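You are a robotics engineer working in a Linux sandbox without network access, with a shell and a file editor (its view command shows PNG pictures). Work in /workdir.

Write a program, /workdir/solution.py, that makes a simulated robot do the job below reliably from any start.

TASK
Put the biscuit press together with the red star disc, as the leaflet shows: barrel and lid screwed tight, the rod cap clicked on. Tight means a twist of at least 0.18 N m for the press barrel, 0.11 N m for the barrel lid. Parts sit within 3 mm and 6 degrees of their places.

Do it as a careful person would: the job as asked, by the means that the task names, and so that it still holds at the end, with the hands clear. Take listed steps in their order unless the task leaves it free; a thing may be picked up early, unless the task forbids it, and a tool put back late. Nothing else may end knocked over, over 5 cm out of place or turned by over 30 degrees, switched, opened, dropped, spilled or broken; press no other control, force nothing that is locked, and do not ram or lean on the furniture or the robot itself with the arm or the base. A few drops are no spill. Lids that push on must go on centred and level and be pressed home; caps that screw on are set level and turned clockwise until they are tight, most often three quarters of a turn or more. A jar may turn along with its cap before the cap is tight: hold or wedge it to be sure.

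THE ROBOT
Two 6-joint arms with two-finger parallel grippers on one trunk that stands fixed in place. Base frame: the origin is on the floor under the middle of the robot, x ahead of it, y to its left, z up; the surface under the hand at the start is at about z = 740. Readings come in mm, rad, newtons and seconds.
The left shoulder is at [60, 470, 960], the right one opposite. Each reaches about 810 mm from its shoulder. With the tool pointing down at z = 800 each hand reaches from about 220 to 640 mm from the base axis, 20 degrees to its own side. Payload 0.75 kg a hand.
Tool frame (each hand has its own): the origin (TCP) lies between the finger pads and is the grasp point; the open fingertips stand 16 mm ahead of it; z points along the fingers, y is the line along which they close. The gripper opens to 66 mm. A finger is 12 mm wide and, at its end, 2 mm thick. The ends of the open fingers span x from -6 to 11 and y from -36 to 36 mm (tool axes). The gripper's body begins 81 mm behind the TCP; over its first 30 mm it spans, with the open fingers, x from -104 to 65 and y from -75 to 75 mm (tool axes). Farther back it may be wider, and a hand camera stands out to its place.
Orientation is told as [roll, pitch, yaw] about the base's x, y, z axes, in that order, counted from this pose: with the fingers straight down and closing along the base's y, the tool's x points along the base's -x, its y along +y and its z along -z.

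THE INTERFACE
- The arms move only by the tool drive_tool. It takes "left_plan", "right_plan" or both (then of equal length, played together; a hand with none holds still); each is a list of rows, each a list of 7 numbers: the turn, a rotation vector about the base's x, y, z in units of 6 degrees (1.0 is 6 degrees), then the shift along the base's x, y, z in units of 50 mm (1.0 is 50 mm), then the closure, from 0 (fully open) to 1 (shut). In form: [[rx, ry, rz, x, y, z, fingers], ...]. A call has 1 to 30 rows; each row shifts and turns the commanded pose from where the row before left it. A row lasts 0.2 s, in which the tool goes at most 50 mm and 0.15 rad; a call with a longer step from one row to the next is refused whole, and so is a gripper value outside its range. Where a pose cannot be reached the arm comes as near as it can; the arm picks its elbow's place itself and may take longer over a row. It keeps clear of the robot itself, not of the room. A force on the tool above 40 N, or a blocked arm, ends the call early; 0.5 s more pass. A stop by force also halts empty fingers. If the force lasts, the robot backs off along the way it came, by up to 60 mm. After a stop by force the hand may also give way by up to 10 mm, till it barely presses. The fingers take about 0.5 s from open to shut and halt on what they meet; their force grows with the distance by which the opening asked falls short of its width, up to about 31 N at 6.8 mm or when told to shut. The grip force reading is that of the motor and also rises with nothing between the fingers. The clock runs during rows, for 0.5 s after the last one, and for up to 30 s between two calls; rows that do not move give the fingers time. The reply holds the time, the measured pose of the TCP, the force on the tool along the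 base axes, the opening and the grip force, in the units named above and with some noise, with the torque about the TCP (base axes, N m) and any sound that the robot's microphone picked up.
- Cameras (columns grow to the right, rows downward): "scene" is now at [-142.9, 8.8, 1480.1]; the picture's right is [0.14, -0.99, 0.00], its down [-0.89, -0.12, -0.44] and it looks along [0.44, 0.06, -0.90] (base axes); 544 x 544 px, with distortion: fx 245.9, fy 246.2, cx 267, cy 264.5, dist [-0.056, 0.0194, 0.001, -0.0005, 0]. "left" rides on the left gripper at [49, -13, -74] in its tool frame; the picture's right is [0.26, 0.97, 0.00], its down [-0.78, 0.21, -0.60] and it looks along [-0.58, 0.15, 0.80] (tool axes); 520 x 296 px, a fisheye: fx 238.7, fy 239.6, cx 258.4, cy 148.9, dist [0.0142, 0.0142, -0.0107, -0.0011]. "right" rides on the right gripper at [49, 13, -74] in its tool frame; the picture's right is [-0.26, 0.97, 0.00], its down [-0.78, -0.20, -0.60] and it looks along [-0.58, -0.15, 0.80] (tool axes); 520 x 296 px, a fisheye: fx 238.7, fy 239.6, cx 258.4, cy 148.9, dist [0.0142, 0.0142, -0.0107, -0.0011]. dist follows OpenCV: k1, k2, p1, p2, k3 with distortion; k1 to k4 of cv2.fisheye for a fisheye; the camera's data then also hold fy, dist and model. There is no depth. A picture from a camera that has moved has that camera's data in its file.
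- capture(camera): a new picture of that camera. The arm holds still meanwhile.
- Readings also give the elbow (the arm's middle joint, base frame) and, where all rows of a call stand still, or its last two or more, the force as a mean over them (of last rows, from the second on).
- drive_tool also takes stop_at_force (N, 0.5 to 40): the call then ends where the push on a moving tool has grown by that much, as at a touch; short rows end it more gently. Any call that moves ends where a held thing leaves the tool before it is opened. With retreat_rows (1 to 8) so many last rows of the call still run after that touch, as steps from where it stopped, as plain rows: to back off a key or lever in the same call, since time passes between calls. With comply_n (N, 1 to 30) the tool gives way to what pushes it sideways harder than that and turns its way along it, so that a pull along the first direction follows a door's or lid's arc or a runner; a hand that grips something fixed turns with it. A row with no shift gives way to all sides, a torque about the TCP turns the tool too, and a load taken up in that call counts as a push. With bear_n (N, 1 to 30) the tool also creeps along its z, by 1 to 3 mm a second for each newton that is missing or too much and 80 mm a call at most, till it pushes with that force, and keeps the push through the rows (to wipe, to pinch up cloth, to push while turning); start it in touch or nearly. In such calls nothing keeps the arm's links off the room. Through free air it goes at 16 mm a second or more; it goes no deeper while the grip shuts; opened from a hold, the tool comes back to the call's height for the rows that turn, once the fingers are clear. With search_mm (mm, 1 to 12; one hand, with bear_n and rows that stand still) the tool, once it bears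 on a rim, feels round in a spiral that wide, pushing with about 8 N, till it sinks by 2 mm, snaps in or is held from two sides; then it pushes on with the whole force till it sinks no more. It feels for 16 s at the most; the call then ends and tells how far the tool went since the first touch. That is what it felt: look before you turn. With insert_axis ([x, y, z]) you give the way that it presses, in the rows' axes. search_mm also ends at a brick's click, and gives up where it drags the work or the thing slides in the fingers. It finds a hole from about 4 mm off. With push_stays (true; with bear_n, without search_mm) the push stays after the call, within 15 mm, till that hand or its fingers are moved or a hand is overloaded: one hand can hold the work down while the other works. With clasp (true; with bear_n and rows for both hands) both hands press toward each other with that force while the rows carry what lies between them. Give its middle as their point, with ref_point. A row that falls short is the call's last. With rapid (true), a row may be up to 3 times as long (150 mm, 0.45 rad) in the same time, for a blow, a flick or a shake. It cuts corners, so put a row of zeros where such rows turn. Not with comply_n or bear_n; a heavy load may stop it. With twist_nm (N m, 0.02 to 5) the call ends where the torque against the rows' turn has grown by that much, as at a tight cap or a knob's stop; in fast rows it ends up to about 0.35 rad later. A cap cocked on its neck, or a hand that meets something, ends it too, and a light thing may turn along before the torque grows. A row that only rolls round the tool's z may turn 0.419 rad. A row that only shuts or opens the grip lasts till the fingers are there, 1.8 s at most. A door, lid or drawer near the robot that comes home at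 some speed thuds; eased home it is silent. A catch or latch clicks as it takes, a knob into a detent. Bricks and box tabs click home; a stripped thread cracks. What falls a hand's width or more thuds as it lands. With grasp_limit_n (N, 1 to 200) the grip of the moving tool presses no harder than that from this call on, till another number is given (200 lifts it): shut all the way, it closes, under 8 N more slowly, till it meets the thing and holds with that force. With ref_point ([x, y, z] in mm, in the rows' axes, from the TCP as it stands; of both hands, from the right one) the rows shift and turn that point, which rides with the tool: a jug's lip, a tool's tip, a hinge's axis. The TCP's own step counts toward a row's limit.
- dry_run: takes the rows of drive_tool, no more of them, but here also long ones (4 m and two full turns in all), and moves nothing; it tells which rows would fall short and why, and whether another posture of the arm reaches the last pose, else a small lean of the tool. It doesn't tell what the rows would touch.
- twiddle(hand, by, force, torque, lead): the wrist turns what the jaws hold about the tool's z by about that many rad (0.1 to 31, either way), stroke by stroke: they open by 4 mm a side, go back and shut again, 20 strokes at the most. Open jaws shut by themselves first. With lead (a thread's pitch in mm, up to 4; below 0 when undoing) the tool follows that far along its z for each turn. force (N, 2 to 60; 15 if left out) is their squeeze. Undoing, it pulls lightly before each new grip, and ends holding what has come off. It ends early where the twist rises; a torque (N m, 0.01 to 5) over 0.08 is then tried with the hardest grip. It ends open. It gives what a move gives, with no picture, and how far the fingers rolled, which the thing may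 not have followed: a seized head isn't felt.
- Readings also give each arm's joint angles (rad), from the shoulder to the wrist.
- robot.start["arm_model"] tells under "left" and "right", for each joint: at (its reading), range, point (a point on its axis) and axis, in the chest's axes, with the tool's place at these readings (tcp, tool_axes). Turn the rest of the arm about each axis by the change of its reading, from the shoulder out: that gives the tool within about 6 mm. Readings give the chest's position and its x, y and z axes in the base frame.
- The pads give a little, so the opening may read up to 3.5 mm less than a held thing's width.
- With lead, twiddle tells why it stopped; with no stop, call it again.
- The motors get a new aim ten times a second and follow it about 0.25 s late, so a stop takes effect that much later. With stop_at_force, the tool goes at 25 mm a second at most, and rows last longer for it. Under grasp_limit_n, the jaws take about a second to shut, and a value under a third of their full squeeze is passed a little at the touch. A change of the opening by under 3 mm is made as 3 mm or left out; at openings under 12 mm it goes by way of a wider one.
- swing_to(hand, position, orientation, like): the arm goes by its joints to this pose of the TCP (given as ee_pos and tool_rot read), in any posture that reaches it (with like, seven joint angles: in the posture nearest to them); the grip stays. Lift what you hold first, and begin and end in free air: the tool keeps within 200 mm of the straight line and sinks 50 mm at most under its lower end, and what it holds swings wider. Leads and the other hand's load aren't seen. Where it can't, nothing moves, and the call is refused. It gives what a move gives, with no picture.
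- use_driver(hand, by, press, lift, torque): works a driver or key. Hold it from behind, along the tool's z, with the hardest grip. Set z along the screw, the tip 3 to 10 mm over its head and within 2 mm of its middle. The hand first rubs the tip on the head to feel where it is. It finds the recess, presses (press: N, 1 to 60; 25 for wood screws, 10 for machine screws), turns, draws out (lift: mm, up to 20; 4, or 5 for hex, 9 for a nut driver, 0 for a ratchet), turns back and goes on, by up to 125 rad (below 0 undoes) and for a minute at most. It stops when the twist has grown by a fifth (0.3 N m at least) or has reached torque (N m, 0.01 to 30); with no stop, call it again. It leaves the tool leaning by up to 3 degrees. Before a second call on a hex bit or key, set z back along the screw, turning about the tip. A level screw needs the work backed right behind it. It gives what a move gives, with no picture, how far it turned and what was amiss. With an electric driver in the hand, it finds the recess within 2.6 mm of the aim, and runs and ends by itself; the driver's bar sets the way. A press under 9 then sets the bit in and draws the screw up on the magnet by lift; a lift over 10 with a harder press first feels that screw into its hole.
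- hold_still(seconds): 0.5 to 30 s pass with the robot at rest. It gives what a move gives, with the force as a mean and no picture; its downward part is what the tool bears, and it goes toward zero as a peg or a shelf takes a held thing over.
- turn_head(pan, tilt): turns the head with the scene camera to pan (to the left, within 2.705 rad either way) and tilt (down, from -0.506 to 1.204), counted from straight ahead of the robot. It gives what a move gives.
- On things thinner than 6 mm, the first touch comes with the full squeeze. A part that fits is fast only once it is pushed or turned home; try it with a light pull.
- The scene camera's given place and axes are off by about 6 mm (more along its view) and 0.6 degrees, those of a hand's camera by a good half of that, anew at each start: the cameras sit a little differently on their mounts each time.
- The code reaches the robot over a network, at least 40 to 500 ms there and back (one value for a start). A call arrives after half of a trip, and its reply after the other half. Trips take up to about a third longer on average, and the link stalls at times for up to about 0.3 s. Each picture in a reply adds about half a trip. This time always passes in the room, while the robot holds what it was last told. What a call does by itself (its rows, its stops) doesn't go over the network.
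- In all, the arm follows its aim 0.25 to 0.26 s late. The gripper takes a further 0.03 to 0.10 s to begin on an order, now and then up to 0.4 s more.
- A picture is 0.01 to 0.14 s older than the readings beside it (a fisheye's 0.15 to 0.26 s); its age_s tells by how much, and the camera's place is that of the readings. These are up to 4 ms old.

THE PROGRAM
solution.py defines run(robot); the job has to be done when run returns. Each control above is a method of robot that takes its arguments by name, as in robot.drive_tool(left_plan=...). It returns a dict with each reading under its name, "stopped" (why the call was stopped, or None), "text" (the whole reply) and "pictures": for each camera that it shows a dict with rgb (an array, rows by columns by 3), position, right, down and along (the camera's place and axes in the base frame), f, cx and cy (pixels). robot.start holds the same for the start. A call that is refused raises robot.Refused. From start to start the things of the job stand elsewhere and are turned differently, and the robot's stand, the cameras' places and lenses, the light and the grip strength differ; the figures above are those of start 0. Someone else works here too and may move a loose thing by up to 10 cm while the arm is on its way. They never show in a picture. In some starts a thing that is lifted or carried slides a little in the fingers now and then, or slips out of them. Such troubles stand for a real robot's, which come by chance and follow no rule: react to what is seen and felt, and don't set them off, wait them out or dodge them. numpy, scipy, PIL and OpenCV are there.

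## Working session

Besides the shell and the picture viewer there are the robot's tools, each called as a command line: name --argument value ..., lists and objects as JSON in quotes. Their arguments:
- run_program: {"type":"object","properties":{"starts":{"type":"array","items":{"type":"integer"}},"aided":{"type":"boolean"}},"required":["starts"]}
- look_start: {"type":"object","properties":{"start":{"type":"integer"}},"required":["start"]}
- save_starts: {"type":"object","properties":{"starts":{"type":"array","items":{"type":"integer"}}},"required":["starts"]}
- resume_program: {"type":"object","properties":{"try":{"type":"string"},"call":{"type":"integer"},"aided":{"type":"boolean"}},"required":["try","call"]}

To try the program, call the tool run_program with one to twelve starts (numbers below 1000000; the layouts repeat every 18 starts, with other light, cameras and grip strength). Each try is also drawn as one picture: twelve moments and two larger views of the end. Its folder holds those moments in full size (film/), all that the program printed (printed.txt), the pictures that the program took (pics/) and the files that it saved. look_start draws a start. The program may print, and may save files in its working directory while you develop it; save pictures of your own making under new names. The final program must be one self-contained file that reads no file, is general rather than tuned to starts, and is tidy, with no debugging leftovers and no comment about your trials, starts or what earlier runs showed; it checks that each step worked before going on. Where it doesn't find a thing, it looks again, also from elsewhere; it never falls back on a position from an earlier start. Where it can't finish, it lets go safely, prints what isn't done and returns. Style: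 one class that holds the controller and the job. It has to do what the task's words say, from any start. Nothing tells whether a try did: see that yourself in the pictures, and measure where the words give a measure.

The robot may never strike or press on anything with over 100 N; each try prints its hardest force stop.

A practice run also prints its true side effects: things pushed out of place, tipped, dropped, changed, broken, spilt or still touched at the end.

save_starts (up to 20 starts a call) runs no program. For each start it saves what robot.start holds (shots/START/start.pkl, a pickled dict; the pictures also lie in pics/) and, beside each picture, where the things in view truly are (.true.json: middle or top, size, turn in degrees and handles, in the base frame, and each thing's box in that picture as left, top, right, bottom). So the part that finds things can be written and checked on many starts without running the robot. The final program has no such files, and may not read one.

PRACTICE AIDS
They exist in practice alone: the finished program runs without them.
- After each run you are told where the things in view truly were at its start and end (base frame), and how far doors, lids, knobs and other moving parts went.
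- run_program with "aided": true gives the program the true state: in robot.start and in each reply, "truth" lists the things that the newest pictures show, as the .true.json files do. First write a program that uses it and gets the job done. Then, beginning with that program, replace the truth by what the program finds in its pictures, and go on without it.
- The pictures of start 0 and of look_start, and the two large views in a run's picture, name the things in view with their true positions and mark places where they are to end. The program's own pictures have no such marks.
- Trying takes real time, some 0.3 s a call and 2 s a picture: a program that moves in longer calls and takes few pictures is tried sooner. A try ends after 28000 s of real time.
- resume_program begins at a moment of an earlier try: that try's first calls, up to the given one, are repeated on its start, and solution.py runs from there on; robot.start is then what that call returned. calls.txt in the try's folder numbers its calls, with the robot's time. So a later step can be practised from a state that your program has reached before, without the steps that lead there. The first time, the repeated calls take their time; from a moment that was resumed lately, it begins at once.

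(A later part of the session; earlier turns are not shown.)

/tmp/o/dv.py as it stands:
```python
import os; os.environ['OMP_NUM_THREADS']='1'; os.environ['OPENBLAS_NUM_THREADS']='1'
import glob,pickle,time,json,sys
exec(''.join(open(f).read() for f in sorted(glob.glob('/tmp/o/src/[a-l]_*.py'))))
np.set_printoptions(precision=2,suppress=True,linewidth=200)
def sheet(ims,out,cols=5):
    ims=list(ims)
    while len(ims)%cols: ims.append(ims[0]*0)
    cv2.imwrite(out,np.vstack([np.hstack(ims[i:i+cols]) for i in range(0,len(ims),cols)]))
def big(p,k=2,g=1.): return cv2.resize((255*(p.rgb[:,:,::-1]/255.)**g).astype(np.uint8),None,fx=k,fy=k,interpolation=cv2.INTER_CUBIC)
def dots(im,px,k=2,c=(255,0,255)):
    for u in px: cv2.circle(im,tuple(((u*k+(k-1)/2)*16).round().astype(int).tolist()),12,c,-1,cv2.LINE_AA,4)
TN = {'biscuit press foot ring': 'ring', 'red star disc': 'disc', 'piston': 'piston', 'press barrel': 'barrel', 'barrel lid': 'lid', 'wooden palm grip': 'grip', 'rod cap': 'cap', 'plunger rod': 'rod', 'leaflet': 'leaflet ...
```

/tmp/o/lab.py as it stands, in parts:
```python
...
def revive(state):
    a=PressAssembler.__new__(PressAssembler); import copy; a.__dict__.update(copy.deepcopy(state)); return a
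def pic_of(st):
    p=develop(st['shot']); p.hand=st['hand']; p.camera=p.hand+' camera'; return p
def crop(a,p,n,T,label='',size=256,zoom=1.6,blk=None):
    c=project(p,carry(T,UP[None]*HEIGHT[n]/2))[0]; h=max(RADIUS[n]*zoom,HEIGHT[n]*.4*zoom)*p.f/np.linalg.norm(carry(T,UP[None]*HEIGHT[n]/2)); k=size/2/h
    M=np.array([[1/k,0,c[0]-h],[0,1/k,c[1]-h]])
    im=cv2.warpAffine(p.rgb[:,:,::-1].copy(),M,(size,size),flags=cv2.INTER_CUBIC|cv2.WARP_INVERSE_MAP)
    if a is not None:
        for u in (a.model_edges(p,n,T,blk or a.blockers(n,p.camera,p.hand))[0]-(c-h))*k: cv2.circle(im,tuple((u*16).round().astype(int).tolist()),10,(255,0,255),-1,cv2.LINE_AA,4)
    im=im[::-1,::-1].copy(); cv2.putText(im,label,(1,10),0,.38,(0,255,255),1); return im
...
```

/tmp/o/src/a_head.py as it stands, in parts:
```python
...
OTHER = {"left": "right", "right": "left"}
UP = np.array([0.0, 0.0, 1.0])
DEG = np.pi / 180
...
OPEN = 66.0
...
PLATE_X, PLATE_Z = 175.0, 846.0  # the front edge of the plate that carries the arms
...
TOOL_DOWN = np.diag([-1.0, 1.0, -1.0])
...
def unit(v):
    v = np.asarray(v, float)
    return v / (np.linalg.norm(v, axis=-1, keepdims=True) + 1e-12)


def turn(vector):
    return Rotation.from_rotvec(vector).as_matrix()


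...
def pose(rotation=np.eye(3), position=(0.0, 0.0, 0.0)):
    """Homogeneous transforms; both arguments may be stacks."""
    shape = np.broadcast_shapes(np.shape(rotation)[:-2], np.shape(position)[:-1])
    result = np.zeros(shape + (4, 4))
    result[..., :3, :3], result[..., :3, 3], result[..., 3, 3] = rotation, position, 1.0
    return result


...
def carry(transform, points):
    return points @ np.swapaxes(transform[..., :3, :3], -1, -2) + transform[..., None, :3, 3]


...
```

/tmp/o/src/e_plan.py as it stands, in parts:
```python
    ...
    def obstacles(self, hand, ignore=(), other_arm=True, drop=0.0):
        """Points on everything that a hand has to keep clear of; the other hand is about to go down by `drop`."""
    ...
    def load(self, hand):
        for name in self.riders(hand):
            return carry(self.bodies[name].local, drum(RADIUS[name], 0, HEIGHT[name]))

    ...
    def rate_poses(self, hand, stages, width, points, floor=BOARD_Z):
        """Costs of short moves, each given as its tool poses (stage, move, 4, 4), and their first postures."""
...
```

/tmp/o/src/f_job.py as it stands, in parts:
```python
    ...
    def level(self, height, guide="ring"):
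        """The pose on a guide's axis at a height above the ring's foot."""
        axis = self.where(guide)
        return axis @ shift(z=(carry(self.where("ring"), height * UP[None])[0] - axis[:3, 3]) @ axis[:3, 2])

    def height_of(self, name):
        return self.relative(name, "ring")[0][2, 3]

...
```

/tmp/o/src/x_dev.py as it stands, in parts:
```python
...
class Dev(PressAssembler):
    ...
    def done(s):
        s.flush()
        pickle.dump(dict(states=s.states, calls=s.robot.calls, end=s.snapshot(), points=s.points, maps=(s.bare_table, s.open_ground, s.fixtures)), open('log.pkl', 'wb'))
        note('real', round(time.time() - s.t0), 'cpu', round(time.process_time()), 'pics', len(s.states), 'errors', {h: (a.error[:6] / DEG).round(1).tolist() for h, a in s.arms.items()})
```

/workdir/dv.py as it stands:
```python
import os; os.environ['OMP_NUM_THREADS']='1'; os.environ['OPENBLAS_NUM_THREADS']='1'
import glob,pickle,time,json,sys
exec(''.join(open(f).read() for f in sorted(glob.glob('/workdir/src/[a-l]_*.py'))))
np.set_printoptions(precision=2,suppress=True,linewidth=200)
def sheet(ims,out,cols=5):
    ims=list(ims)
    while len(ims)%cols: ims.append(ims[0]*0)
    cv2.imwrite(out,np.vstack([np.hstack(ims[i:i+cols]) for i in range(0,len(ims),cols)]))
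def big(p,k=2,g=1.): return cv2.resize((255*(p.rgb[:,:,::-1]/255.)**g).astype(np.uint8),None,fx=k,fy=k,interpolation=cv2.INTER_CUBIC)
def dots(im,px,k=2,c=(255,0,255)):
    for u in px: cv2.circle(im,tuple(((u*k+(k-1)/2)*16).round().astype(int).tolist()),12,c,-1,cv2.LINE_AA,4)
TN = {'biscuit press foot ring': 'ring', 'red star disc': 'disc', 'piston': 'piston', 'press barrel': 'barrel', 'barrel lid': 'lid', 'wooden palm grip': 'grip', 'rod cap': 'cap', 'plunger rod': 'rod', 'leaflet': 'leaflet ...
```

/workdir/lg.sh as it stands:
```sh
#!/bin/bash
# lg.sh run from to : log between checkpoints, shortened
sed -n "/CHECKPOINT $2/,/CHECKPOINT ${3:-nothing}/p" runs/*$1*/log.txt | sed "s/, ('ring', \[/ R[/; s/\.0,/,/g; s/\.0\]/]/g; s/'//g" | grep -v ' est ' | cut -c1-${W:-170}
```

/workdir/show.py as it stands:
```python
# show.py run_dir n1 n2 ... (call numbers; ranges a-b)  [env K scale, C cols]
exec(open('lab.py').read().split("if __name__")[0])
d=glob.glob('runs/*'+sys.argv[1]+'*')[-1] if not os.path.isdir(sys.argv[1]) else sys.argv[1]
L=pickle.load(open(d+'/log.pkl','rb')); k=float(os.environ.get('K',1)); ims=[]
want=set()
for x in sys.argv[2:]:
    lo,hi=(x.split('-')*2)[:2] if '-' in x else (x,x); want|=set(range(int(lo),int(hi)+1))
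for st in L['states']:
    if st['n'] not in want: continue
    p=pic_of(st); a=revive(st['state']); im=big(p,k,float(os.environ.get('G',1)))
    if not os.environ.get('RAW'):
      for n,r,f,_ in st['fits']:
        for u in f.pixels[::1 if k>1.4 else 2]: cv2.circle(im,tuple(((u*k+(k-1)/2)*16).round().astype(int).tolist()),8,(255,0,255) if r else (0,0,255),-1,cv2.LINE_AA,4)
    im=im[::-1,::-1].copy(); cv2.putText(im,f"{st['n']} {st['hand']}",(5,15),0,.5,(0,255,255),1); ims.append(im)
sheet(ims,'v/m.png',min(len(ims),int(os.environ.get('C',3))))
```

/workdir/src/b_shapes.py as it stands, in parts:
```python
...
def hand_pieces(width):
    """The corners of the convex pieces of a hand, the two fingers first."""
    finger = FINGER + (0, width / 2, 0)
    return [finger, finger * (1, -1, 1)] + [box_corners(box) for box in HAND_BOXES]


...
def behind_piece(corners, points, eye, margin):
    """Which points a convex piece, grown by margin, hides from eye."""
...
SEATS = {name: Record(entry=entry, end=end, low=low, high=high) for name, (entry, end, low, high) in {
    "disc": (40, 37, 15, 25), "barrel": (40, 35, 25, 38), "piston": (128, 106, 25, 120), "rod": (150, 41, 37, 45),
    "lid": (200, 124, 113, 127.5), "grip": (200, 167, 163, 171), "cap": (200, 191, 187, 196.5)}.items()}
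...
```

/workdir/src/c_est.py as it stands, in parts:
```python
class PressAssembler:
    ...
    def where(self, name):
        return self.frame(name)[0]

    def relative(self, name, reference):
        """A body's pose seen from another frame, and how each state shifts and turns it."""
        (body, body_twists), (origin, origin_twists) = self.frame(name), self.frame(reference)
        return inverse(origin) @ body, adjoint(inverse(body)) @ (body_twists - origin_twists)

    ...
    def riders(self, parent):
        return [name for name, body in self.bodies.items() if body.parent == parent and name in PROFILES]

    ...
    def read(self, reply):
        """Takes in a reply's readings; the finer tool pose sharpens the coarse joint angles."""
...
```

```bash
cd /workdir && for s in 54 61 70 60 63 57 55; do echo "=== $s"; grep -B3 -E 'CHECKPOINT fit_(rod|lid|grip)' runs/019_start$s/log.txt | grep ' est ' | sed "s/\.0,/,/g; s/\.0\]/]/g" | cut -c1-140; done; cat lab.py | head -60
```

```text
=== 54
#286 t627     open press est [303.1  43.6 804.3] tilt 0.3 rel [0. 0. 0.] true ([302, 44, 760], 0, 44.0)
#286 t627     rod est [303.1  43.3 860.8] tilt 0.3 rel [ 0.  0. 41.] true ([302, 44, 861], 0, 96.0)
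#420 t901     closed press est [301.1  53.6 808.4] tilt 0.2 rel [0. 0. 0.] true ([299, 55, 760], 0, -25.0)
#420 t901     rod est [301.   53.4 860.9] tilt 0.2 rel [-0. -0. 41.] true ([299, 55, 861], 0, 24.0)
#460 t983     closed press est [300.2  52.4 808.4] tilt 0.2 rel [0. 0. 0.] true ([299, 55, 760], 0, -25.0)
#460 t983     plunger est [300.   52.3 860.8] tilt 0.2 rel [-0.  0. 41.] true ([299, 55, 861], 0, 23.0)
=== 61
#366 t862     open press est [299.   17.8 804. ] tilt 0.1 rel [0. 0. 0.] true ([303, 18, 760], 0, 164.0)
#366 t862     rod est [299.   17.8 860.5] tilt 0.1 rel [ 0.  0. 41.] true ([303, 18, 861], 0, 142.0)
#502 t1150     closed press est [288.6  34.3 808. ] tilt 0.1 rel [0. 0. 0.] true ([292, 34, 760], 0, 95.0)
#502 t1150     rod est [288.5  34.2 860.5] tilt 0.1 rel [ 0.  0. 41.] true ([292, 34, 861], 0, 71.0)
#545 t1244     closed press est [288.7  35.3 808.1] tilt 0.1 rel [0. 0. 0.] true ([292, 34, 760], 0, 95.0)
#545 t1244     plunger est [288.7  35.5 860.7] tilt 0.1 rel [-0.   0.1 41.1] true ([292, 34, 861], 0, 71.0)
=== 70
#294 t664     open press est [306.5   0.3 804.1] tilt 0.1 rel [0. 0. 0.] true ([308, 8, 760], 0, -9.0)
#294 t664     rod est [306.4   0.3 860.6] tilt 0.1 rel [ 0. -0. 41.] true ([303, -1, 863], 8, 168.0)
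#422 t918     closed press est [304.8  14.1 808.1] tilt 0.1 rel [0. 0. 0.] true ([306, 22, 760], 0, -65.0)
#422 t918     rod est [304.7  14.2 860.6] tilt 0.1 rel [ 0.  0. 41.] true ([305, 21, 863], 0, 113.0)
#663 t1293     closed press est [305.5  15.3 808.2] tilt 0.1 rel [0. 0. 0.] true ([306, 22, 760], 0, -65.0)
#663 t1293     plunger est [304.3  15.2 863.5] tilt 0.9 rel [-1.8 -1.3 43.9] true ([306, 22, 861], 0, 114.0)
=== 60
#277 t644     open press est [301.7 -35.2 803.9] tilt 0.1 rel [0. 0. 0.] true ([300, -31, 760], 0, -115.0)
#277 t644     rod est [301.8 -35.3 860.4] tilt 0.1 rel [ 0. -0. 41.] true ([302, -42, 862], 8, -118.0)
=== 63
#332 t793     open press est [328.2  41.1 803.9] tilt 0.3 rel [0. 0. 0.] true ([336, 41, 760], 0, 87.0)
#332 t793     rod est [328.4  41.2 860.4] tilt 0.3 rel [-0.  0. 41.] true ([336, 41, 861], 0, 56.0)
#457 t1070     closed press est [317.8  49.2 807.8] tilt 0.1 rel [0. 0. 0.] true ([323, 48, 760], 0, 15.0)
#457 t1070     rod est [317.9  49.2 860.3] tilt 0.1 rel [ 0.  0. 41.] true ([323, 49, 861], 0, -22.0)
#499 t1166     closed press est [317.3  49.3 807.8] tilt 0.1 rel [0. 0. 0.] true ([323, 48, 760], 0, 15.0)
#499 t1166     plunger est [317.3  49.6 860.2] tilt 0.2 rel [-0.   0.1 40.9] true ([323, 48, 861], 0, -21.0)
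=== 57
#273 t687     open press est [301.4  13.2 804. ] tilt 0.1 rel [0. 0. 0.] true ([295, 11, 760], 0, -72.0)
#273 t687     rod est [301.5  13.2 860.5] tilt 0.1 rel [ 0.  0. 41.] true ([295, 11, 861], 0, 166.0)
#400 t986     closed press est [292.1  22.6 808.1] tilt 0.1 rel [0. 0. 0.] true ([285, 21, 760], 0, -131.0)
#400 t986     rod est [292.2  22.6 860.6] tilt 0.1 rel [ 0.  0. 41.] true ([285, 21, 861], 0, 102.0)
#451 t1101     closed press est [292.2  21.  808.1] tilt 0.1 rel [0. 0. 0.] true ([285, 20, 760], 0, -131.0)
#451 t1101     plunger est [292.3  21.  860.7] tilt 0.1 rel [ 0.   0.  41.1] true ([285, 21, 861], 0, 102.0)
=== 55
#275 t604     open press est [303.8  22.5 804. ] tilt 0.0 rel [0. 0. 0.] true ([307, 20, 760], 0, 153.0)
#275 t604     rod est [303.8  22.5 860.5] tilt 0.0 rel [-0.  0. 41.] true ([307, 19, 861], 0, -129.0)
#408 t877     closed press est [302.2  27.2 808. ] tilt 0.1 rel [0. 0. 0.] true ([306, 25, 760], 0, 90.0)
#408 t877     rod est [302.3  27.1 860.5] tilt 0.1 rel [ 0.  0. 41.] true ([306, 25, 861], 0, 165.0)
#449 t969     closed press est [303.5  26.5 808. ] tilt 0.1 rel [0. 0. 0.] true ([306, 25, 760], 0, 90.0)
#449 t969     plunger est [303.7  26.3 860.5] tilt 0.2 rel [ 0.1 -0.  40.9] true ([306, 25, 861], 0, 166.0)
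exec(open('dv.py').read())
def revive(state):
    a=PressAssembler.__new__(PressAssembler); import copy; a.__dict__.update(copy.deepcopy(state)); return a
def pic_of(st):
    p=develop(st['shot']); p.hand=st['hand']; p.camera=p.hand+' camera'; return p
def crop(a,p,n,T,label='',size=256,zoom=1.6,blk=None):
    c=project(p,carry(T,UP[None]*HEIGHT[n]/2))[0]; h=max(RADIUS[n]*zoom,HEIGHT[n]*.4*zoom)*p.f/np.linalg.norm(carry(T,UP[None]*HEIGHT[n]/2)); k=size/2/h
    M=np.array([[1/k,0,c[0]-h],[0,1/k,c[1]-h]])
    im=cv2.warpAffine(p.rgb[:,:,::-1].copy(),M,(size,size),flags=cv2.INTER_CUBIC|cv2.WARP_INVERSE_MAP)
    if a is not None:
        for u in (a.model_edges(p,n,T,blk or a.blockers(n,p.camera,p.hand))[0]-(c-h))*k: cv2.circle(im,tuple((u*16).round().astype(int).tolist()),10,(255,0,255),-1,cv2.LINE_AA,4)
    im=im[::-1,::-1].copy(); cv2.putText(im,label,(1,10),0,.38,(0,255,255),1); return im
if __name__=='__main__':
  out=[]
  for d in sorted(glob.glob('runs/00[89]_start*')):
    L=pickle.load(open(d+'/log.pkl','rb')); truth=L['states'][-1]['truth']
    for i,st in enumerate(L['states']):
        if i in (0,1,4,7): continue
        p=pic_of(st); a=revive(st['state'])
        for n in ['disc','lid','ring','piston','barrel','rod','grip','cap']:
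            t=truth.get(n)
            if not t: continue
            c=np.array(t['centre']); tilt=t['tilt']*DEG
            px=project(p,carry(inverse(a.where(p.camera)),c[None]))
            if not in_picture(p,px)[0]: continue
            best=None
            for az in (np.arange(0,360,30 if n=='barrel' else 60) if tilt>3*DEG else [0]):
                ax=np.array([np.sin(tilt)*np.cos(az*DEG),np.sin(tilt)*np.sin(az*DEG),np.cos(tilt)])
                T=pose(align(UP,ax),c)@shift(z=-HEIGHT[n]/2)
                a.put(n,None,T,[1.5]*3+[(10 if tilt>3*DEG else .5)*DEG]*2+[1e-3])
                e,s=a.relative(n,p.camera)
                f=a.match(p,n,e,s@a.covariance@s.T+np.eye(6)*1e-6)
                if f and (best is None or f.merit>best[0].merit): best=(f,T)
            if best and best[0].score>.4 and best[0].count>40:
                a.put(n,None,best[1],[1.5]*3+[(10 if tilt>3*DEG else .5)*DEG]*2+[1e-3])
                a.observe(p,n)
                out.append((d,i,n,a.last_fit.pose,a.last_fit.score,a.last_fit.count))
            else:
                del a.bodies[n]
                out.append((d,i,n,None,best and best[0].score,best and best[0].count))
    print(d,flush=True)
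  pickle.dump(out,open('lab.pkl','wb'))
```

```bash
cd /workdir && K=1.3 C=2 python3 show.py 019_start60 299-306
```

```text
(no output)
```

View /workdir/v/m.png

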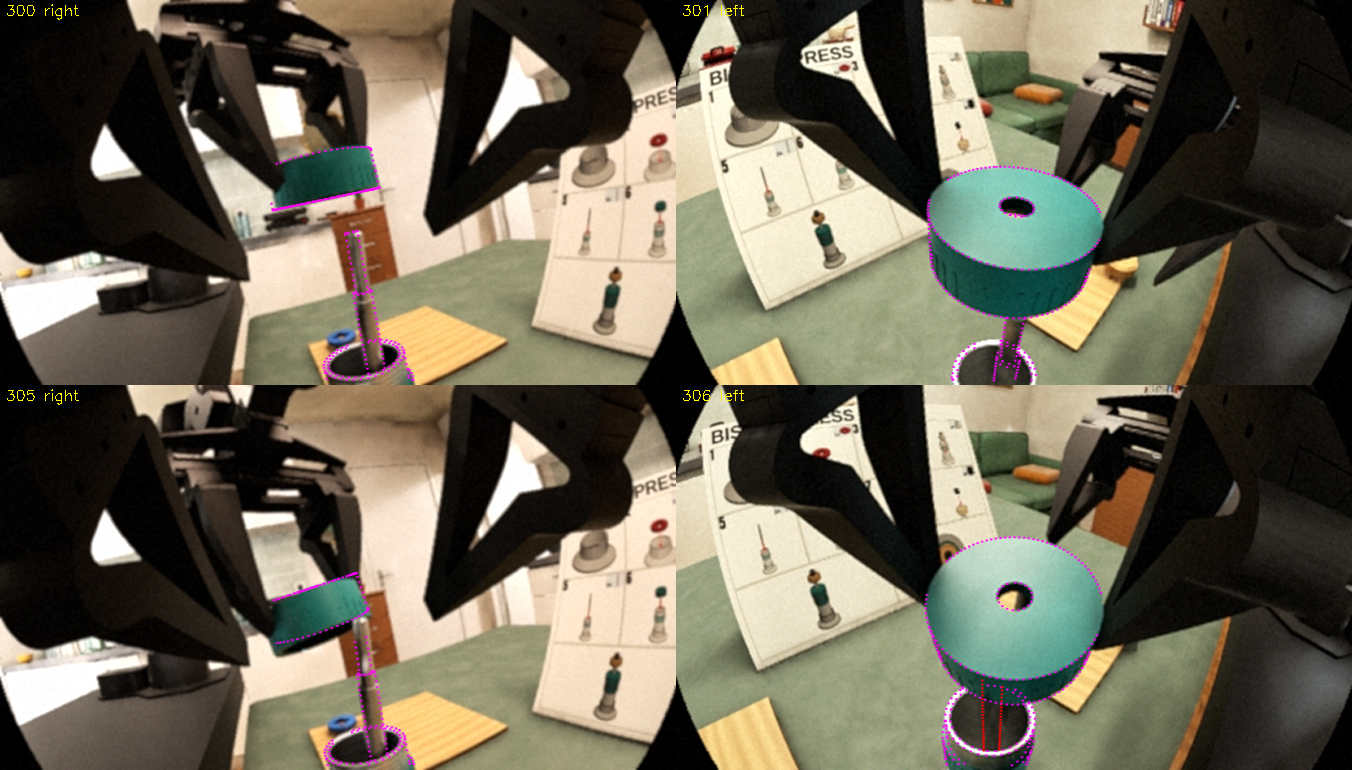

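```bash
cd /workdir && for s in 60 70; do echo "=== $s"; ./lg.sh 019_start$s fit_piston fit_rod | cut -c1-150; done
```

```text
=== 60
#224 t535 CHECKPOINT fit_piston
#224 t535 plan rod right cost 0.9 lean 12 h 140 w 26.6 [0.3 0.4 1.3 0.2 1.5 0.8]
#224 t535 plan rod right cost 0.9 lean 12 h 140 w 26.6 [0.3 0.4 1.3 0.2 1.5 0.8]
#232 t561 r socket? 0.19/56 d6.3,0.8 s0 | rod 0.62/177 d7.2,4.2 s22
#236 t567 r socket 0.31/67 d3.7,0.6 s8 | rod 0.65/202 d4.5,1.4 s42
#237 t567 grip rod at [-0.5  0.4  1. ] axis [ 11.7  -0.4 -56.1]
#238 t568    width 5.9 32.8
#239 t571 r socket! 0.35/74 d6.4,1.2 s38 | rod 0.67/225 d2.9,0.7 s1
#240 t571 r rod 0.80/169 d4.8,0.6 s1
#248 t596 l open press 0.52/368 d2.1,0.2 s1 | piston 0.57/103 d2,2.4 s6 | rod 0.50/179 d2.9,0.4 s1
#249 t596 r open press 0.51/338 d2.5,0.7 s4 | piston 0.66/136 d5.8,1.3 s5 | rod 0.73/262 d17.9,5.7 s800
#249 t596 miss [ 0.6  2.2 18.9] 4.87
#252 t601 l open press 0.51/364 d0.6,0.5 s10 | piston 0.55/101 d1.5,1.3 s1 | rod 0.46/210 d4.2,1.7 s12
#253 t601 r open press 0.50/224 d3.3,0.6 s28 | piston 0.58/91 d3.3,2.0 s16 | rod 0.77/273 d0.8,0.7 s169
#253 t601 miss [-0.2 -0.8  5.5] 1.29
#258 t609 l open press 0.51/362 d1.3,0.6 s11 | piston 0.54/104 d1.7,1.8 s2 | rod 0.50/217 d1.3,0.4 s14
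#259 t609 r open press 0.52/226 d2.3,0.4 s14 | piston 0.56/62 d4.6,1.0 s3 | rod? 0.60/40 d4.8,1.7 s203
#259 t609 miss [-0.4 -0.4  1.6] 0.12
#260 t611 sank rod 141.08 [  0.9   1.8 133.4] [-0.9, -1.2, -1.4] [(rod, [301, -37, 953], 4, -116.0) R[300, -32, 760], 0, -115.0)]
#261 t613 lowered rod 121.42 0 [  1.7   4.2 128.4] [1.4, 4.2, 2.9] [(rod, [301, -40, 947], 6, -117.0) R[300, -32, 760], 0, -115.0)]
#262 t615 lowered rod 116.41 3.14 [  0.5   3.3 116.4] [-0.6, 1.3, 4.8] [(rod, [300, -40, 935], 6, -118.0) R[300, -32, 760], 0, -115.0)]
#263 t618 lowered rod 104.39 3.14 [  2.5   5.3 109.7] [1.1, 0.3, 15] [(rod, [301, -40, 929], 6, -118.0) R[300, -32, 760], 0, -115.0)]
#264 t620 lowered rod 97.67 5.51 [  3.6   3.3 102.7] [-0.4, -0.7, 15.9] [(rod, [302, -40, 922], 6, -118.0) R[300, -32, 760], 0, -115.0)]
#265 t622 lowered rod 90.74 7.79 [ 2.4  1.3 95.3] [-0.4, -0.8, 16] [(rod, [301, -41, 915], 7, -118.0) R[300, -32, 760], 0, -115.0)]
#266 t624 lowered rod 83.28 9.84 [ 3.6 -0.6 84. ] [-0.3, -0.9, 16.4] [(rod, [302, -42, 904], 7, -117.0) R[300, -32, 760], 0, -115.0)]
#267 t626 lowered rod 71.99 10.16 [ 4.3 -1.  71.4] [1.1, -0.8, 16.7] [(rod, [302, -42, 891], 7, -117.0) R[300, -32, 760], 0, -115.0)]
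#268 t628 lowered rod 59.41 9.9 [ 3.9 -1.3 59.5] [0.4, -1.2, 16.7] [(rod, [302, -42, 879], 7, -117.0) R[300, -32, 760], 0, -115.0)]
#269 t630 lowered rod 47.54 9.96 [ 4.5 -1.6 48.1] [-0.2, -1.8, 17.3] [(rod, [302, -42, 868], 8, -117.0) R[300, -32, 760], 0, -115.0)]
#270 t633 lowered rod 36.09 10.2 [ 5.4  1.1 42. ] [-0.2, -1.8, 22.3] [(rod, [303, -41, 863], 7, -117.0) R[300, -32, 760], 0, -115.0)]
#271 t635 lowered rod 31 12.86 [ 5.1 -0.  36.5] [-0.4, -2, 23] [(rod, [302, -42, 862], 8, -117.0) R[300, -32, 760], 0, -115.0)]
#272 t636 lowered rod 31 15.34 [ 4.2 -0.8 35.4] [-1.8, -1.4, 26.6] [(rod, [302, -42, 862], 8, -117.0) R[300, -32, 760], 0, -115.0)]
#273 t638 lowered rod 31 17.31 [ 5.4 -0.5 35.2] [-0.2, -0.7, 35.1] [(rod, [302, -42, 862], 8, -118.0) R[300, -32, 760], 0, -115.0)]
#277 t644 l open press 0.52/377 d0.4,0.7 s6 | rod 0.52/133 d0,0.0 s1
#277 t644 confirm rod 41 [[ 0.  -0.   1. ]
 [ 0.2 -0.1 42.6]]
#277 t644 CHECKPOINT fit_rod
=== 70
#243 t560 CHECKPOINT fit_piston
#243 t560 plan rod right cost 1.4 lean 12 h 140 w 26.6 [0.5 0.4 1.4 0.1 1.5 0.2]
#243 t560 plan rod right cost 1.4 lean 12 h 140 w 26.6 [0.5 0.4 1.4 0.1 1.5 0.2]
#250 t582 r socket 0.40/50 d12.4,1.1 s15 | rod 0.75/197 d7.7,3.4 s72
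#253 t587 r socket! 0.11/67 d0.6,0.3 s0 | rod 0.66/245 d4.8,3.2 s41
#255 t589 grip rod at [ 0.  -0.2  0.4] axis [ 12.5  -0.7 -55.9]
#256 t590    width 5.9 27.6
#257 t593 r socket 0.31/62 d5.1,0.5 s13 | rod 0.64/271 d3.2,0.8 s16
#258 t593 r rod 0.72/174 d4,0.8 s3
#266 t617 l open press 0.48/384 d2.6,0.5 s1 | piston 0.55/125 d0.2,1.6 s1 | rod 0.57/184 d7.2,0.3 s5
#267 t617 r open press 0.55/339 d3.3,0.3 s3 | piston 0.45/146 d7.4,0.3 s2 | rod 0.72/278 d13.3,7.9 s1463
#267 t617 miss [-2.8 -0.2  7.3] 8.8
#274 t629 l open press 0.47/379 d0.6,0.4 s8 | piston 0.53/127 d0.2,1.9 s3 | rod 0.31/199 d6.8,3.0 s32
#275 t629 r open press 0.57/229 d6.5,1.0 s40 | piston 0.46/59 d1.7,1.0 s4 | rod 0.29/31 d0.8,0.8 s4
#275 t629 miss [ 1.1  0.1 -1.9] 1.63
#278 t635 sank rod 148.34 [ -0.5   2.4 146.9] [-1.2, -4.1, 5.7] [(rod, [303, -2, 957], 8, 170.0) R[308, 8, 760], 0, -9.0)]
#279 t637 sank rod 148.34 [ -1.7   3.9 144.2] [-0.9, -1.5, 5] [(rod, [303, -1, 953], 7, 170.0) R[308, 8, 760], 0, -9.0)]
#280 t639 pressed rod 148.34 [  0.5   1.2 131.2] [-1.1, 0.8, 9.3] [(rod, [303, -1, 941], 7, 171.0) R[308, 8, 760], 0, -9.0)]
#281 t641 lowered rod 119.23 6.3 [ -0.7   1.6 129.8] [0.6, 2.4, 11.8] [(rod, [303, -2, 939], 8, 170.0) R[308, 8, 760], 0, -9.0)]
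#282 t643 lowered rod 117.76 11.04 [  4.1  -3.5 107.5] [0.2, 0.2, 12.1] [(rod, [303, -3, 918], 8, 169.0) R[308, 8, 760], 0, -9.0)]
#283 t645 lowered rod 95.53 6.44 [ -0.5   2.1 104.9] [0.3, 2.2, 10] [(rod, [304, -2, 914], 8, 169.0) R[308, 8, 760], 0, -9.0)]
#284 t647 lowered rod 92.92 10.66 [ 3.8 -3.5 84.1] [-0.3, 1.1, 12.3] [(rod, [303, -3, 894], 8, 169.0) R[308, 8, 760], 0, -9.0)]
#285 t649 lowered rod 72.06 6.67 [-0.6  2.  79.5] [1.2, 0.8, 7.9] [(rod, [303, -2, 889], 8, 168.0) R[308, 8, 760], 0, -9.0)]
#286 t651 lowered rod 67.47 10.01 [ 3.5 -3.9 57.7] [0.6, 2.1, 10.6] [(rod, [303, -3, 868], 8, 167.0) R[308, 8, 760], 0, -9.0)]
#287 t653 lowered rod 45.67 5.6 [-5.1  5.  52. ] [1, 2.3, 18.5] [(rod, [304, 1, 862], 6, 166.0) R[308, 8, 760], 0, -9.0)]
#288 t655 lowered rod 40.02 8.45 [-2.6  3.7 46.1] [0.6, 3.1, 18.2] [(rod, [304, 0, 862], 7, 167.0) R[308, 8, 760], 0, -9.0)]
#289 t657 lowered rod 34.08 11.18 [-0.9  1.4 37.2] [0.5, 0.1, 18.8] [(rod, [303, -1, 862], 7, 167.0) R[308, 8, 760], 0, -9.0)]
#290 t659 lowered rod 31 12.6 [ 0.8  0.4 31.5] [0.5, 2.2, 19.4] [(rod, [303, -1, 862], 8, 168.0) R[308, 8, 760], 0, -9.0)]
#294 t664 l open press 0.47/390 d4,0.2 s39 | rod 0.56/129 d0,0.0 s7
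#294 t664 confirm rod 41 [[ 0.  -0.1  1. ]
 [ 0.1 -0.2 42.7]]
#294 t664 CHECKPOINT fit_rod
```

```bash
cd /workdir && cat > q1.py <<'E'
exec(open('lab.py').read().split("if __name__")[0])
ims=[]
for s in (54,61,70,60,62,67,63,57,58,68,55,56):
    L=pickle.load(open(f'runs/019_start{s}/log.pkl','rb'))
    for st in L['states']:
        a=revive(st['state'])
        if 'disc' in a.bodies and a.bodies['disc'].parent=='ring' and st['fits']:
            p=pic_of(st); T=a.relative('ring',p.camera)[0]
            f=[f for n,r,f,_ in st['fits'] if n=='ring'][0]
            ims.append(crop(None,p,'ring',f.pose,str(s),size=300,zoom=1.1)); break
sheet(ims,'v/m.png',4)
E
python3 q1.py
```

```text
(no output)
```

View /workdir/v/m.png

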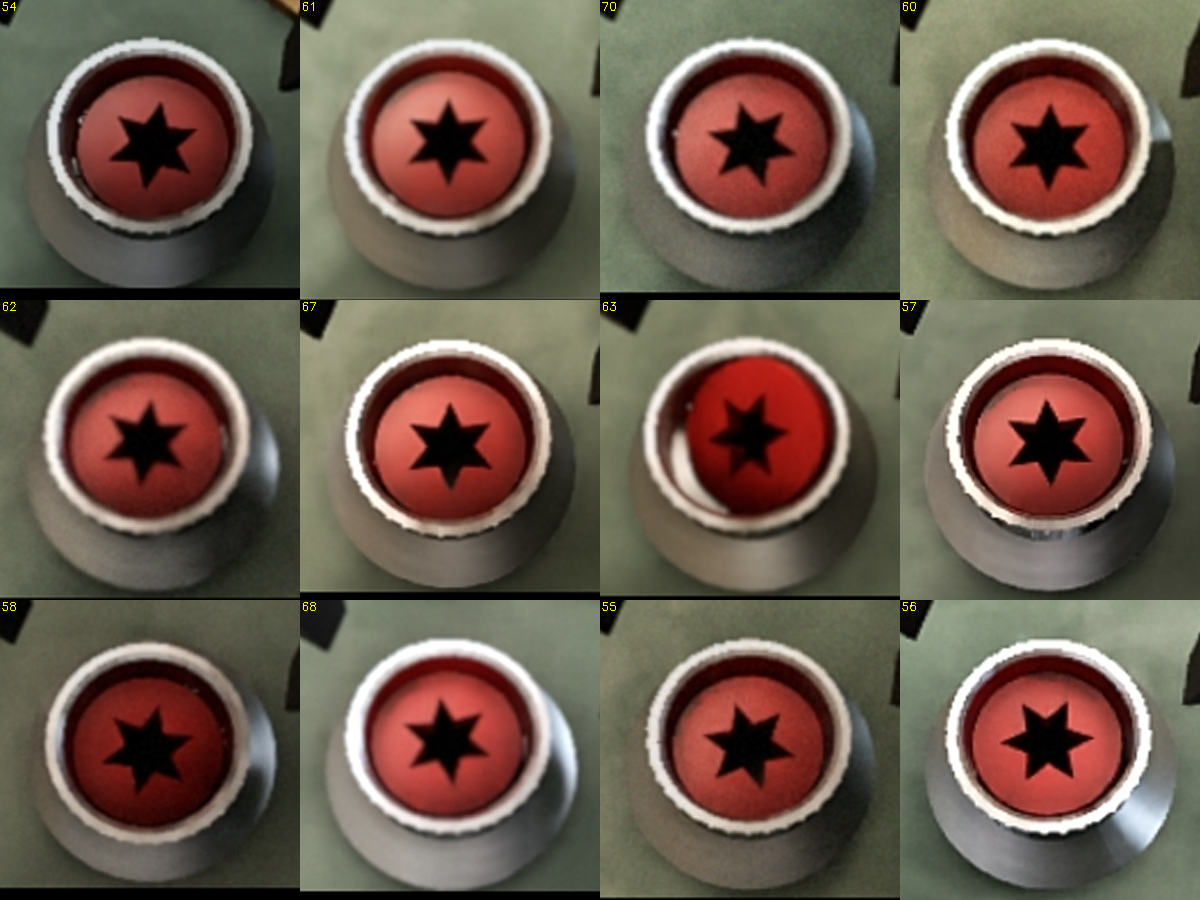

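```bash
cd /workdir && ./lg.sh 019_start63 survey fit_disc | sed -n '8,60p' | cut -c1-140; cat > q1.py <<'E'
exec(open('lab.py').read().split("if __name__")[0])
ims=[]
L=pickle.load(open(f'runs/019_start63/log.pkl','rb'))
for st in L['states']:
    if 36<st['n']<121:
        p=pic_of(st)
        f=[f for n,r,f,_ in st['fits'] if n=='ring']
        t=st['truth']['disc']; print(st['n'],t['centre'],t['tilt'],st['truth']['ring']['centre'])
        if f: ims.append(crop(None,p,'ring',f[0].pose,str(st['n']),size=200,zoom=1.1))
sheet(ims,'v/m.png',6)
E
python3 q1.py
```

```text
#20 t64    width 43.2 33.0
#21 t67 l disc 0.63/189 d0.4,1.4 s2
#22 t67 l disc 0.60/142 d1.6,3.1 s8
#33 t101 r ring 0.47/409 d10.2,1.0 s2 | disc 0.50/46 d4.7,1.9 s2
#34 t101 l ring 0.48/462 d3.6,0.5 s5 | disc 0.57/141 d1.8,5.0 s43
#34 t101 miss [-3.3  1.6 15.8] 2.43
#38 t108 r ring 0.51/363 d0.7,0.6 s32 | disc 0.57/45 d2,2.0 s4
#39 t108 l ring 0.47/495 d1.6,0.7 s6 | disc 0.64/143 d1.4,2.7 s22
#39 t108 miss [-0.2 -0.7  1.3] 0.92
#40 t111 sank disc 40 [-0.1 -1.5 37.4] [1.3, -1.5, 6.5] [(disc, [335, 6, 782], 3, 165.0) R[335, 8, 760], 0, 156.0)]
#44 t117 l ring 0.63/517 d3.2,0.5 s19 | disc 0.26/141 d0,0.0 s0
#44 t117 confirm disc 20 [[ 0.  -0.   1. ]
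 [ 2.5 -0.5 27.8]]
#44 t117 SETBACK fit_disc the disc doesnt sit right
#44 t117 plan disc left cost 0.8 lean 0 h 5.2 w 66.0 [-1.   0.8  1.1 -0.   1.2 -0.8]
#44 t117 plan disc left cost 0.8 lean 0 h 5.2 w 66.0 [-1.   0.8  1.1 -0.   1.2 -0.8]
#54 t149 l ring 0.61/552 d1.7,0.3 s1 | disc 0.30/104 d0.9,1.0 s2
#57 t154 l ring 0.50/652 d1.3,0.6 s4 | disc 0.29/172 d5.1,6.0 s37
#62 t161 grip disc at [ 0.  -0.6 -0. ] axis [  0.    0.1 -57.3]
#66 t168    width 64.4 0.1
#66 t168 l ring 0.47/659 d0.9,0.1 s0 | disc! 0.26/157 d3.6,1.5 s0
#66 t168 SETBACK fit_disc the disc isnt between the fingers
#69 t176 l ring 0.50/642 d0.9,0.4 s0
#70 t176 l ring 0.51/501 d2.6,0.8 s4 | disc 0.43/84 d0,0.0 s0
#70 t176 plan disc right cost 0.7 lean 0 h 5.2 w 66.0 [1.  0.8 1.  0.1 1.3 0.5]
#70 t176 plan disc right cost 0.7 lean 0 h 5.2 w 66.0 [1.  0.8 1.  0.1 1.3 0.5]
#74 t194 r ring 0.55/533 d4.7,0.3 s2 | disc 0.34/131 d3.5,4.1 s36
#79 t202 r ring 0.58/639 d0.8,0.3 s1 | disc 0.30/107 d2.2,12.6 s68
#80 t202 grip disc at [-0.4 -0.4  0.1] axis [  1.6  -0.7 -57.3]
#84 t210    width 63.7 0.1
#84 t210 r ring 0.56/676 d1,0.5 s1 | disc 0.31/112 d1.6,2.5 s1
#84 t210 SETBACK fit_disc the disc isnt between the fingers
#85 t210 r ring 0.57/675 d2,0.3 s14 | disc 0.40/127 d0,0.0 s19
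#85 t210 plan disc left cost 0.7 lean 0 h 5.2 w 66.0 [-1.   0.8  1.1 -0.   1.3 -0.8]
#85 t210 plan disc left cost 0.7 lean 0 h 5.2 w 66.0 [-1.   0.8  1.1 -0.   1.3 -0.8]
#90 t231 l ring 0.58/494 d1.9,0.3 s1 | disc 0.30/97 d2.4,1.9 s4
#92 t234 l ring 0.58/561 d0.6,0.3 s1 | disc 0.34/114 d1.1,1.2 s11
#94 t236 grip disc at [0.2 0.2 0.2] axis [ -0.1  -0.2 -57.3]
#98 t244    width 10.1 0.1
#98 t244 l ring 0.53/588 d0.8,0.4 s2 | disc! 0.27/136 d2.4,1.4 s0
#98 t244 SETBACK fit_disc the disc isnt between the fingers
#99 t244 l ring 0.48/521 d18.4,0.2 s1051 | disc 0.49/88 d0,0.0 s0
#99 t244 plan disc left cost 0.8 lean 0 h 5.2 w 66.0 [-1.   0.7  1.2 -0.1  1.2 -0.7]
#99 t244 plan disc left cost 0.8 lean 0 h 5.2 w 66.0 [-1.   0.7  1.2 -0.1  1.2 -0.7]
#103 t255 l ring 0.64/525 d0.4,0.2 s0 | disc 0.38/133 d1.3,2.2 s3
#107 t261 l ring 0.58/614 d0.5,0.1 s1 | disc 0.35/149 d0.7,2.2 s4
#114 t273 grip disc at [-0.4 -0.4  0.5] axis [  0.7   0.3 -57.3]
#118 t280    width 64.1 0.0
#118 t280 l ring 0.48/644 d0.5,0.2 s2 | disc 0.34/166 d0.9,0.3 s7
#118 t280 SETBACK fit_disc the disc isnt between the fingers
#119 t280 l ring 0.51/675 d0.3,0.0 s0 | disc 0.36/151 d0,0.0 s0
#119 t280 CHECKPOINT fit_disc
38 [336.0, 7.0, 787.0] 4 [335.0, 8.0, 760.0]
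39 [336.0, 6.0, 787.0] 4 [335.0, 8.0, 760.0]
44 [338.0, 7.0, 770.0] 33 [339.0, 9.0, 760.0]
53 [338.0, 7.0, 770.0] 33 [339.0, 9.0, 760.0]
55 [338.0, 7.0, 770.0] 33 [339.0, 9.0, 760.0]
58 [338.0, 7.0, 770.0] 33 [339.0, 9.0, 760.0]
67 [339.0, 7.0, 770.0] 30 [339.0, 9.0, 760.0]
70 [339.0, 7.0, 770.0] 30 [339.0, 9.0, 760.0]
73 [339.0, 7.0, 770.0] 30 [339.0, 9.0, 760.0]
75 [339.0, 7.0, 770.0] 30 [339.0, 9.0, 760.0]
80 [339.0, 7.0, 770.0] 30 [339.0, 9.0, 760.0]
85 [338.0, 9.0, 770.0] 30 [338.0, 11.0, 760.0]
89 [338.0, 9.0, 770.0] 30 [338.0, 11.0, 760.0]
91 [338.0, 9.0, 770.0] 30 [338.0, 11.0, 760.0]
93 [338.0, 9.0, 770.0] 30 [338.0, 11.0, 760.0]
99 [344.0, 28.0, 764.0] 0 [344.0, 28.0, 760.0]
102 [344.0, 28.0, 764.0] 0 [344.0, 28.0, 760.0]
104 [344.0, 28.0, 764.0] 0 [344.0, 28.0, 760.0]
108 [344.0, 28.0, 764.0] 0 [344.0, 28.0, 760.0]
119 [344.0, 28.0, 764.0] 0 [344.0, 29.0, 760.0]
```

View /workdir/v/m.png

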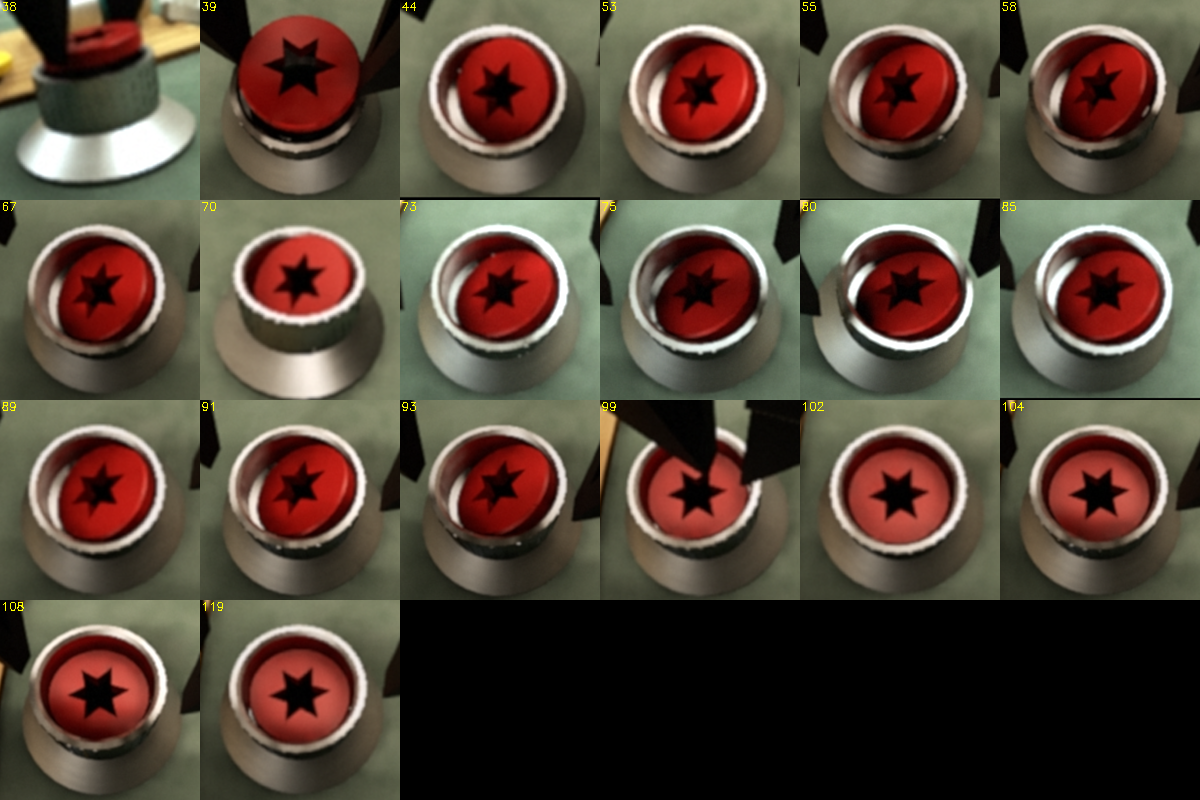

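```bash
cd /workdir && cat > q2.py <<'E'
exec(open('lab.py').read().split("if __name__")[0])
def table(a,hand,target,drop):
    arm=a.arms[hand]; distances=(135,165,200,250); leans=(10,22,34,46,58)
    way, lean, distance = (grid.ravel() for grid in np.meshgrid(np.arange(0, 360, 12) * DEG, np.array(leans) * DEG, distances))
    camera = a.bodies[hand + " camera"].local[:3, 3]
    sight = unit([-0.45, -camera[1] / 110, 0.89])
    rotation = turn(way[:, None] * UP) @ TOOL_DOWN @ turn(lean[:, None] * (0, -1, 0))
    tools = pose(rotation, target) @ pose(position=-camera - distance[:, None] * sight)
    eyes = carry(tools, camera[None])[:, 0]
    q, cost = a.rate_poses(hand, tools[None], OPEN + 24, a.obstacles(hand, drop=drop))
    cost += (distance / 110)**2 + ((lean - np.mean(leans) * DEG) / (25 * DEG))**2
    cost += 20 * (eyes[:, 0] < PLATE_X + 10)
    for corners in hand_pieces(a.arms[OTHER[hand]].width)[2:]:
        cost += 20 * behind_piece(carry(a.where(OTHER[hand]), corners), eyes, target, 8)
    az=np.degrees(np.arctan2((eyes-target)[:,1]*np.sign(arm.shoulder[1]),(eyes-target)[:,0]))
    out=[]
    for lo in range(-15,200,15):
        m=((az-lo)%360<15)
        i=np.flatnonzero(m)[cost[m].argmin()]
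        out.append(f"{lo}:{cost[i]:.0f}/{distance[i]:.0f}/{lean[i]/DEG:.0f}" if np.isfinite(cost[i]) else f"{lo}:-")
    print(' '.join(out))
for s in (54,57,70):
    L=pickle.load(open(f'runs/019_start{s}/log.pkl','rb')); done=set()
    for st in L['states']:
        a=revive(st['state'])
        held=a.riders(OTHER[st['hand']])
        if held and held[0] in SEATS and held[0] not in done and any(n==held[0] for n,*_ in st['fits']):
            n=held[0]; done.add(n); print(s,n,st['hand'],end=' ')
            table(a,st['hand'],a.level(min(SEATS[n].entry,a.height_of(n)))[:3,3],max(a.height_of(n)-SEATS[n].end,0))
E
python3 q2.py
```

```text
54 disc right -15:- 0:- 15:- 30:6/250/34 45:6/250/34 60:7/250/34 75:6/250/34 90:4/200/58 105:9/250/34 120:30/250/34 135:- 150:- 165:- 180:- 195:-
54 barrel right -15:- 0:- 15:- 30:3/165/46 45:2/135/46 60:2/135/46 75:2/135/46 90:2/135/46 105:4/200/22 120:4/165/22 135:4/200/22 150:5/200/10 165:5/200/10 180:5/200/10 195:25/200/22
54 piston right -15:- 0:- 15:8/135/10 30:2/135/34 45:2/135/34 60:2/135/34 75:2/135/34 90:2/135/34 105:2/135/34 120:2/135/34 135:2/165/34 150:5/200/10 165:26/250/34 180:26/250/46 195:-
54 rod left -15:- 0:- 15:10/165/46 30:3/135/58 45:3/135/58 60:3/135/58 75:3/135/58 90:3/135/58 105:3/135/58 120:4/135/58 135:3/135/58 150:3/135/58 165:25/165/58 180:25/200/58 195:25/200/58
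54 lid right -15:- 0:- 15:- 30:7/200/58 45:5/200/58 60:5/200/58 75:5/200/58 90:4/200/58 105:6/250/34 120:5/200/46 135:24/200/46 150:24/200/46 165:24/165/58 180:24/165/58 195:26/165/58
54 grip right -15:- 0:- 15:- 30:7/200/58 45:5/200/58 60:5/200/58 75:5/200/58 90:4/200/46 105:5/200/46 120:7/165/46 135:24/165/58 150:24/165/58 165:24/165/58 180:24/165/58 195:28/165/58
54 cap left -15:- 0:- 15:9/135/58 30:4/165/58 45:4/165/58 60:4/165/58 75:4/165/58 90:4/200/46 105:4/200/46 120:6/200/46 135:5/135/58 150:24/165/58 165:24/165/58 180:24/165/58 195:25/165/58
57 disc right -15:- 0:- 15:- 30:6/250/34 45:6/250/34 60:6/250/34 75:6/250/34 90:4/200/46 105:9/250/34 120:31/250/34 135:- 150:- 165:- 180:- 195:-
57 barrel right -15:- 0:- 15:- 30:4/200/46 45:3/165/46 60:3/165/46 75:2/135/46 90:2/135/46 105:4/200/22 120:4/165/22 135:3/165/22 150:4/165/22 165:5/200/10 180:5/200/10 195:5/200/10
57 piston right -15:- 0:- 15:- 30:6/200/58 45:5/200/58 60:5/200/58 75:5/200/58 90:5/200/58 105:4/165/58 120:4/165/58 135:25/200/46 150:24/200/46 165:24/200/46 180:25/200/58 195:25/200/58
57 rod left -15:- 0:- 15:7/165/58 30:4/165/58 45:4/165/58 60:4/165/58 75:3/165/58 90:3/165/58 105:4/165/58 120:4/165/58 135:5/135/58 150:24/200/46 165:25/200/58 180:25/200/58 195:25/200/58
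57 lid left -15:- 0:- 15:- 30:5/200/58 45:4/200/58 60:4/200/58 75:4/200/58 90:4/200/46 105:5/200/46 120:6/200/46 135:24/200/46 150:24/165/58 165:24/200/46 180:25/165/58 195:25/200/58
57 grip left -15:- 0:- 15:9/200/58 30:5/200/58 45:5/200/58 60:5/200/58 75:4/200/58 90:4/200/58 105:5/200/46 120:8/165/58 135:24/165/58 150:24/165/58 165:24/165/58 180:24/165/58 195:25/200/58
57 cap left -15:- 0:- 15:9/200/58 30:5/200/58 45:5/200/58 60:5/200/58 75:4/200/58 90:4/200/58 105:5/200/46 120:8/165/58 135:24/165/58 150:24/165/58 165:24/165/58 180:25/200/58 195:25/200/58
70 disc right -15:- 0:- 15:- 30:8/250/34 45:6/250/34 60:6/250/34 75:6/250/34 90:6/250/34 105:6/250/34 120:33/250/34 135:- 150:- 165:- 180:- 195:-
70 barrel right -15:- 0:- 15:- 30:5/200/34 45:3/135/46 60:2/135/46 75:2/135/46 90:2/135/46 105:2/135/46 120:4/200/22 135:4/200/22 150:5/200/10 165:6/200/10 180:6/200/10 195:24/200/22
70 piston right -15:- 0:- 15:- 30:- 45:5/200/58 60:5/200/58 75:5/200/58 90:4/200/58 105:4/165/58 120:4/165/58 135:25/250/34 150:25/200/58 165:25/200/46 180:25/200/58 195:25/200/58
70 rod left -15:- 0:- 15:- 30:4/165/58 45:4/165/58 60:4/165/58 75:4/165/58 90:3/165/58 105:4/165/58 120:5/165/58 135:24/165/58 150:7/135/58 165:25/200/58 180:25/200/58 195:25/200/58
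70 lid left -15:- 0:- 15:- 30:4/165/58 45:4/200/46 60:4/165/58 75:4/200/46 90:4/200/46 105:5/200/46 120:6/200/46 135:7/250/10 150:24/200/46 165:24/200/46 180:25/200/58 195:25/200/58
70 grip left -15:- 0:- 15:- 30:5/200/58 45:5/200/58 60:5/200/58 75:5/200/58 90:3/165/58 105:5/200/46 120:6/200/46 135:24/200/46 150:24/165/58 165:24/165/58 180:25/200/58 195:25/200/58
70 cap left -15:- 0:- 15:- 30:5/200/58 45:5/200/58 60:5/200/58 75:5/200/58 90:4/200/58 105:5/165/58 120:6/200/46 135:24/200/46 150:24/165/58 165:24/165/58 180:24/165/58 195:25/200/58
```

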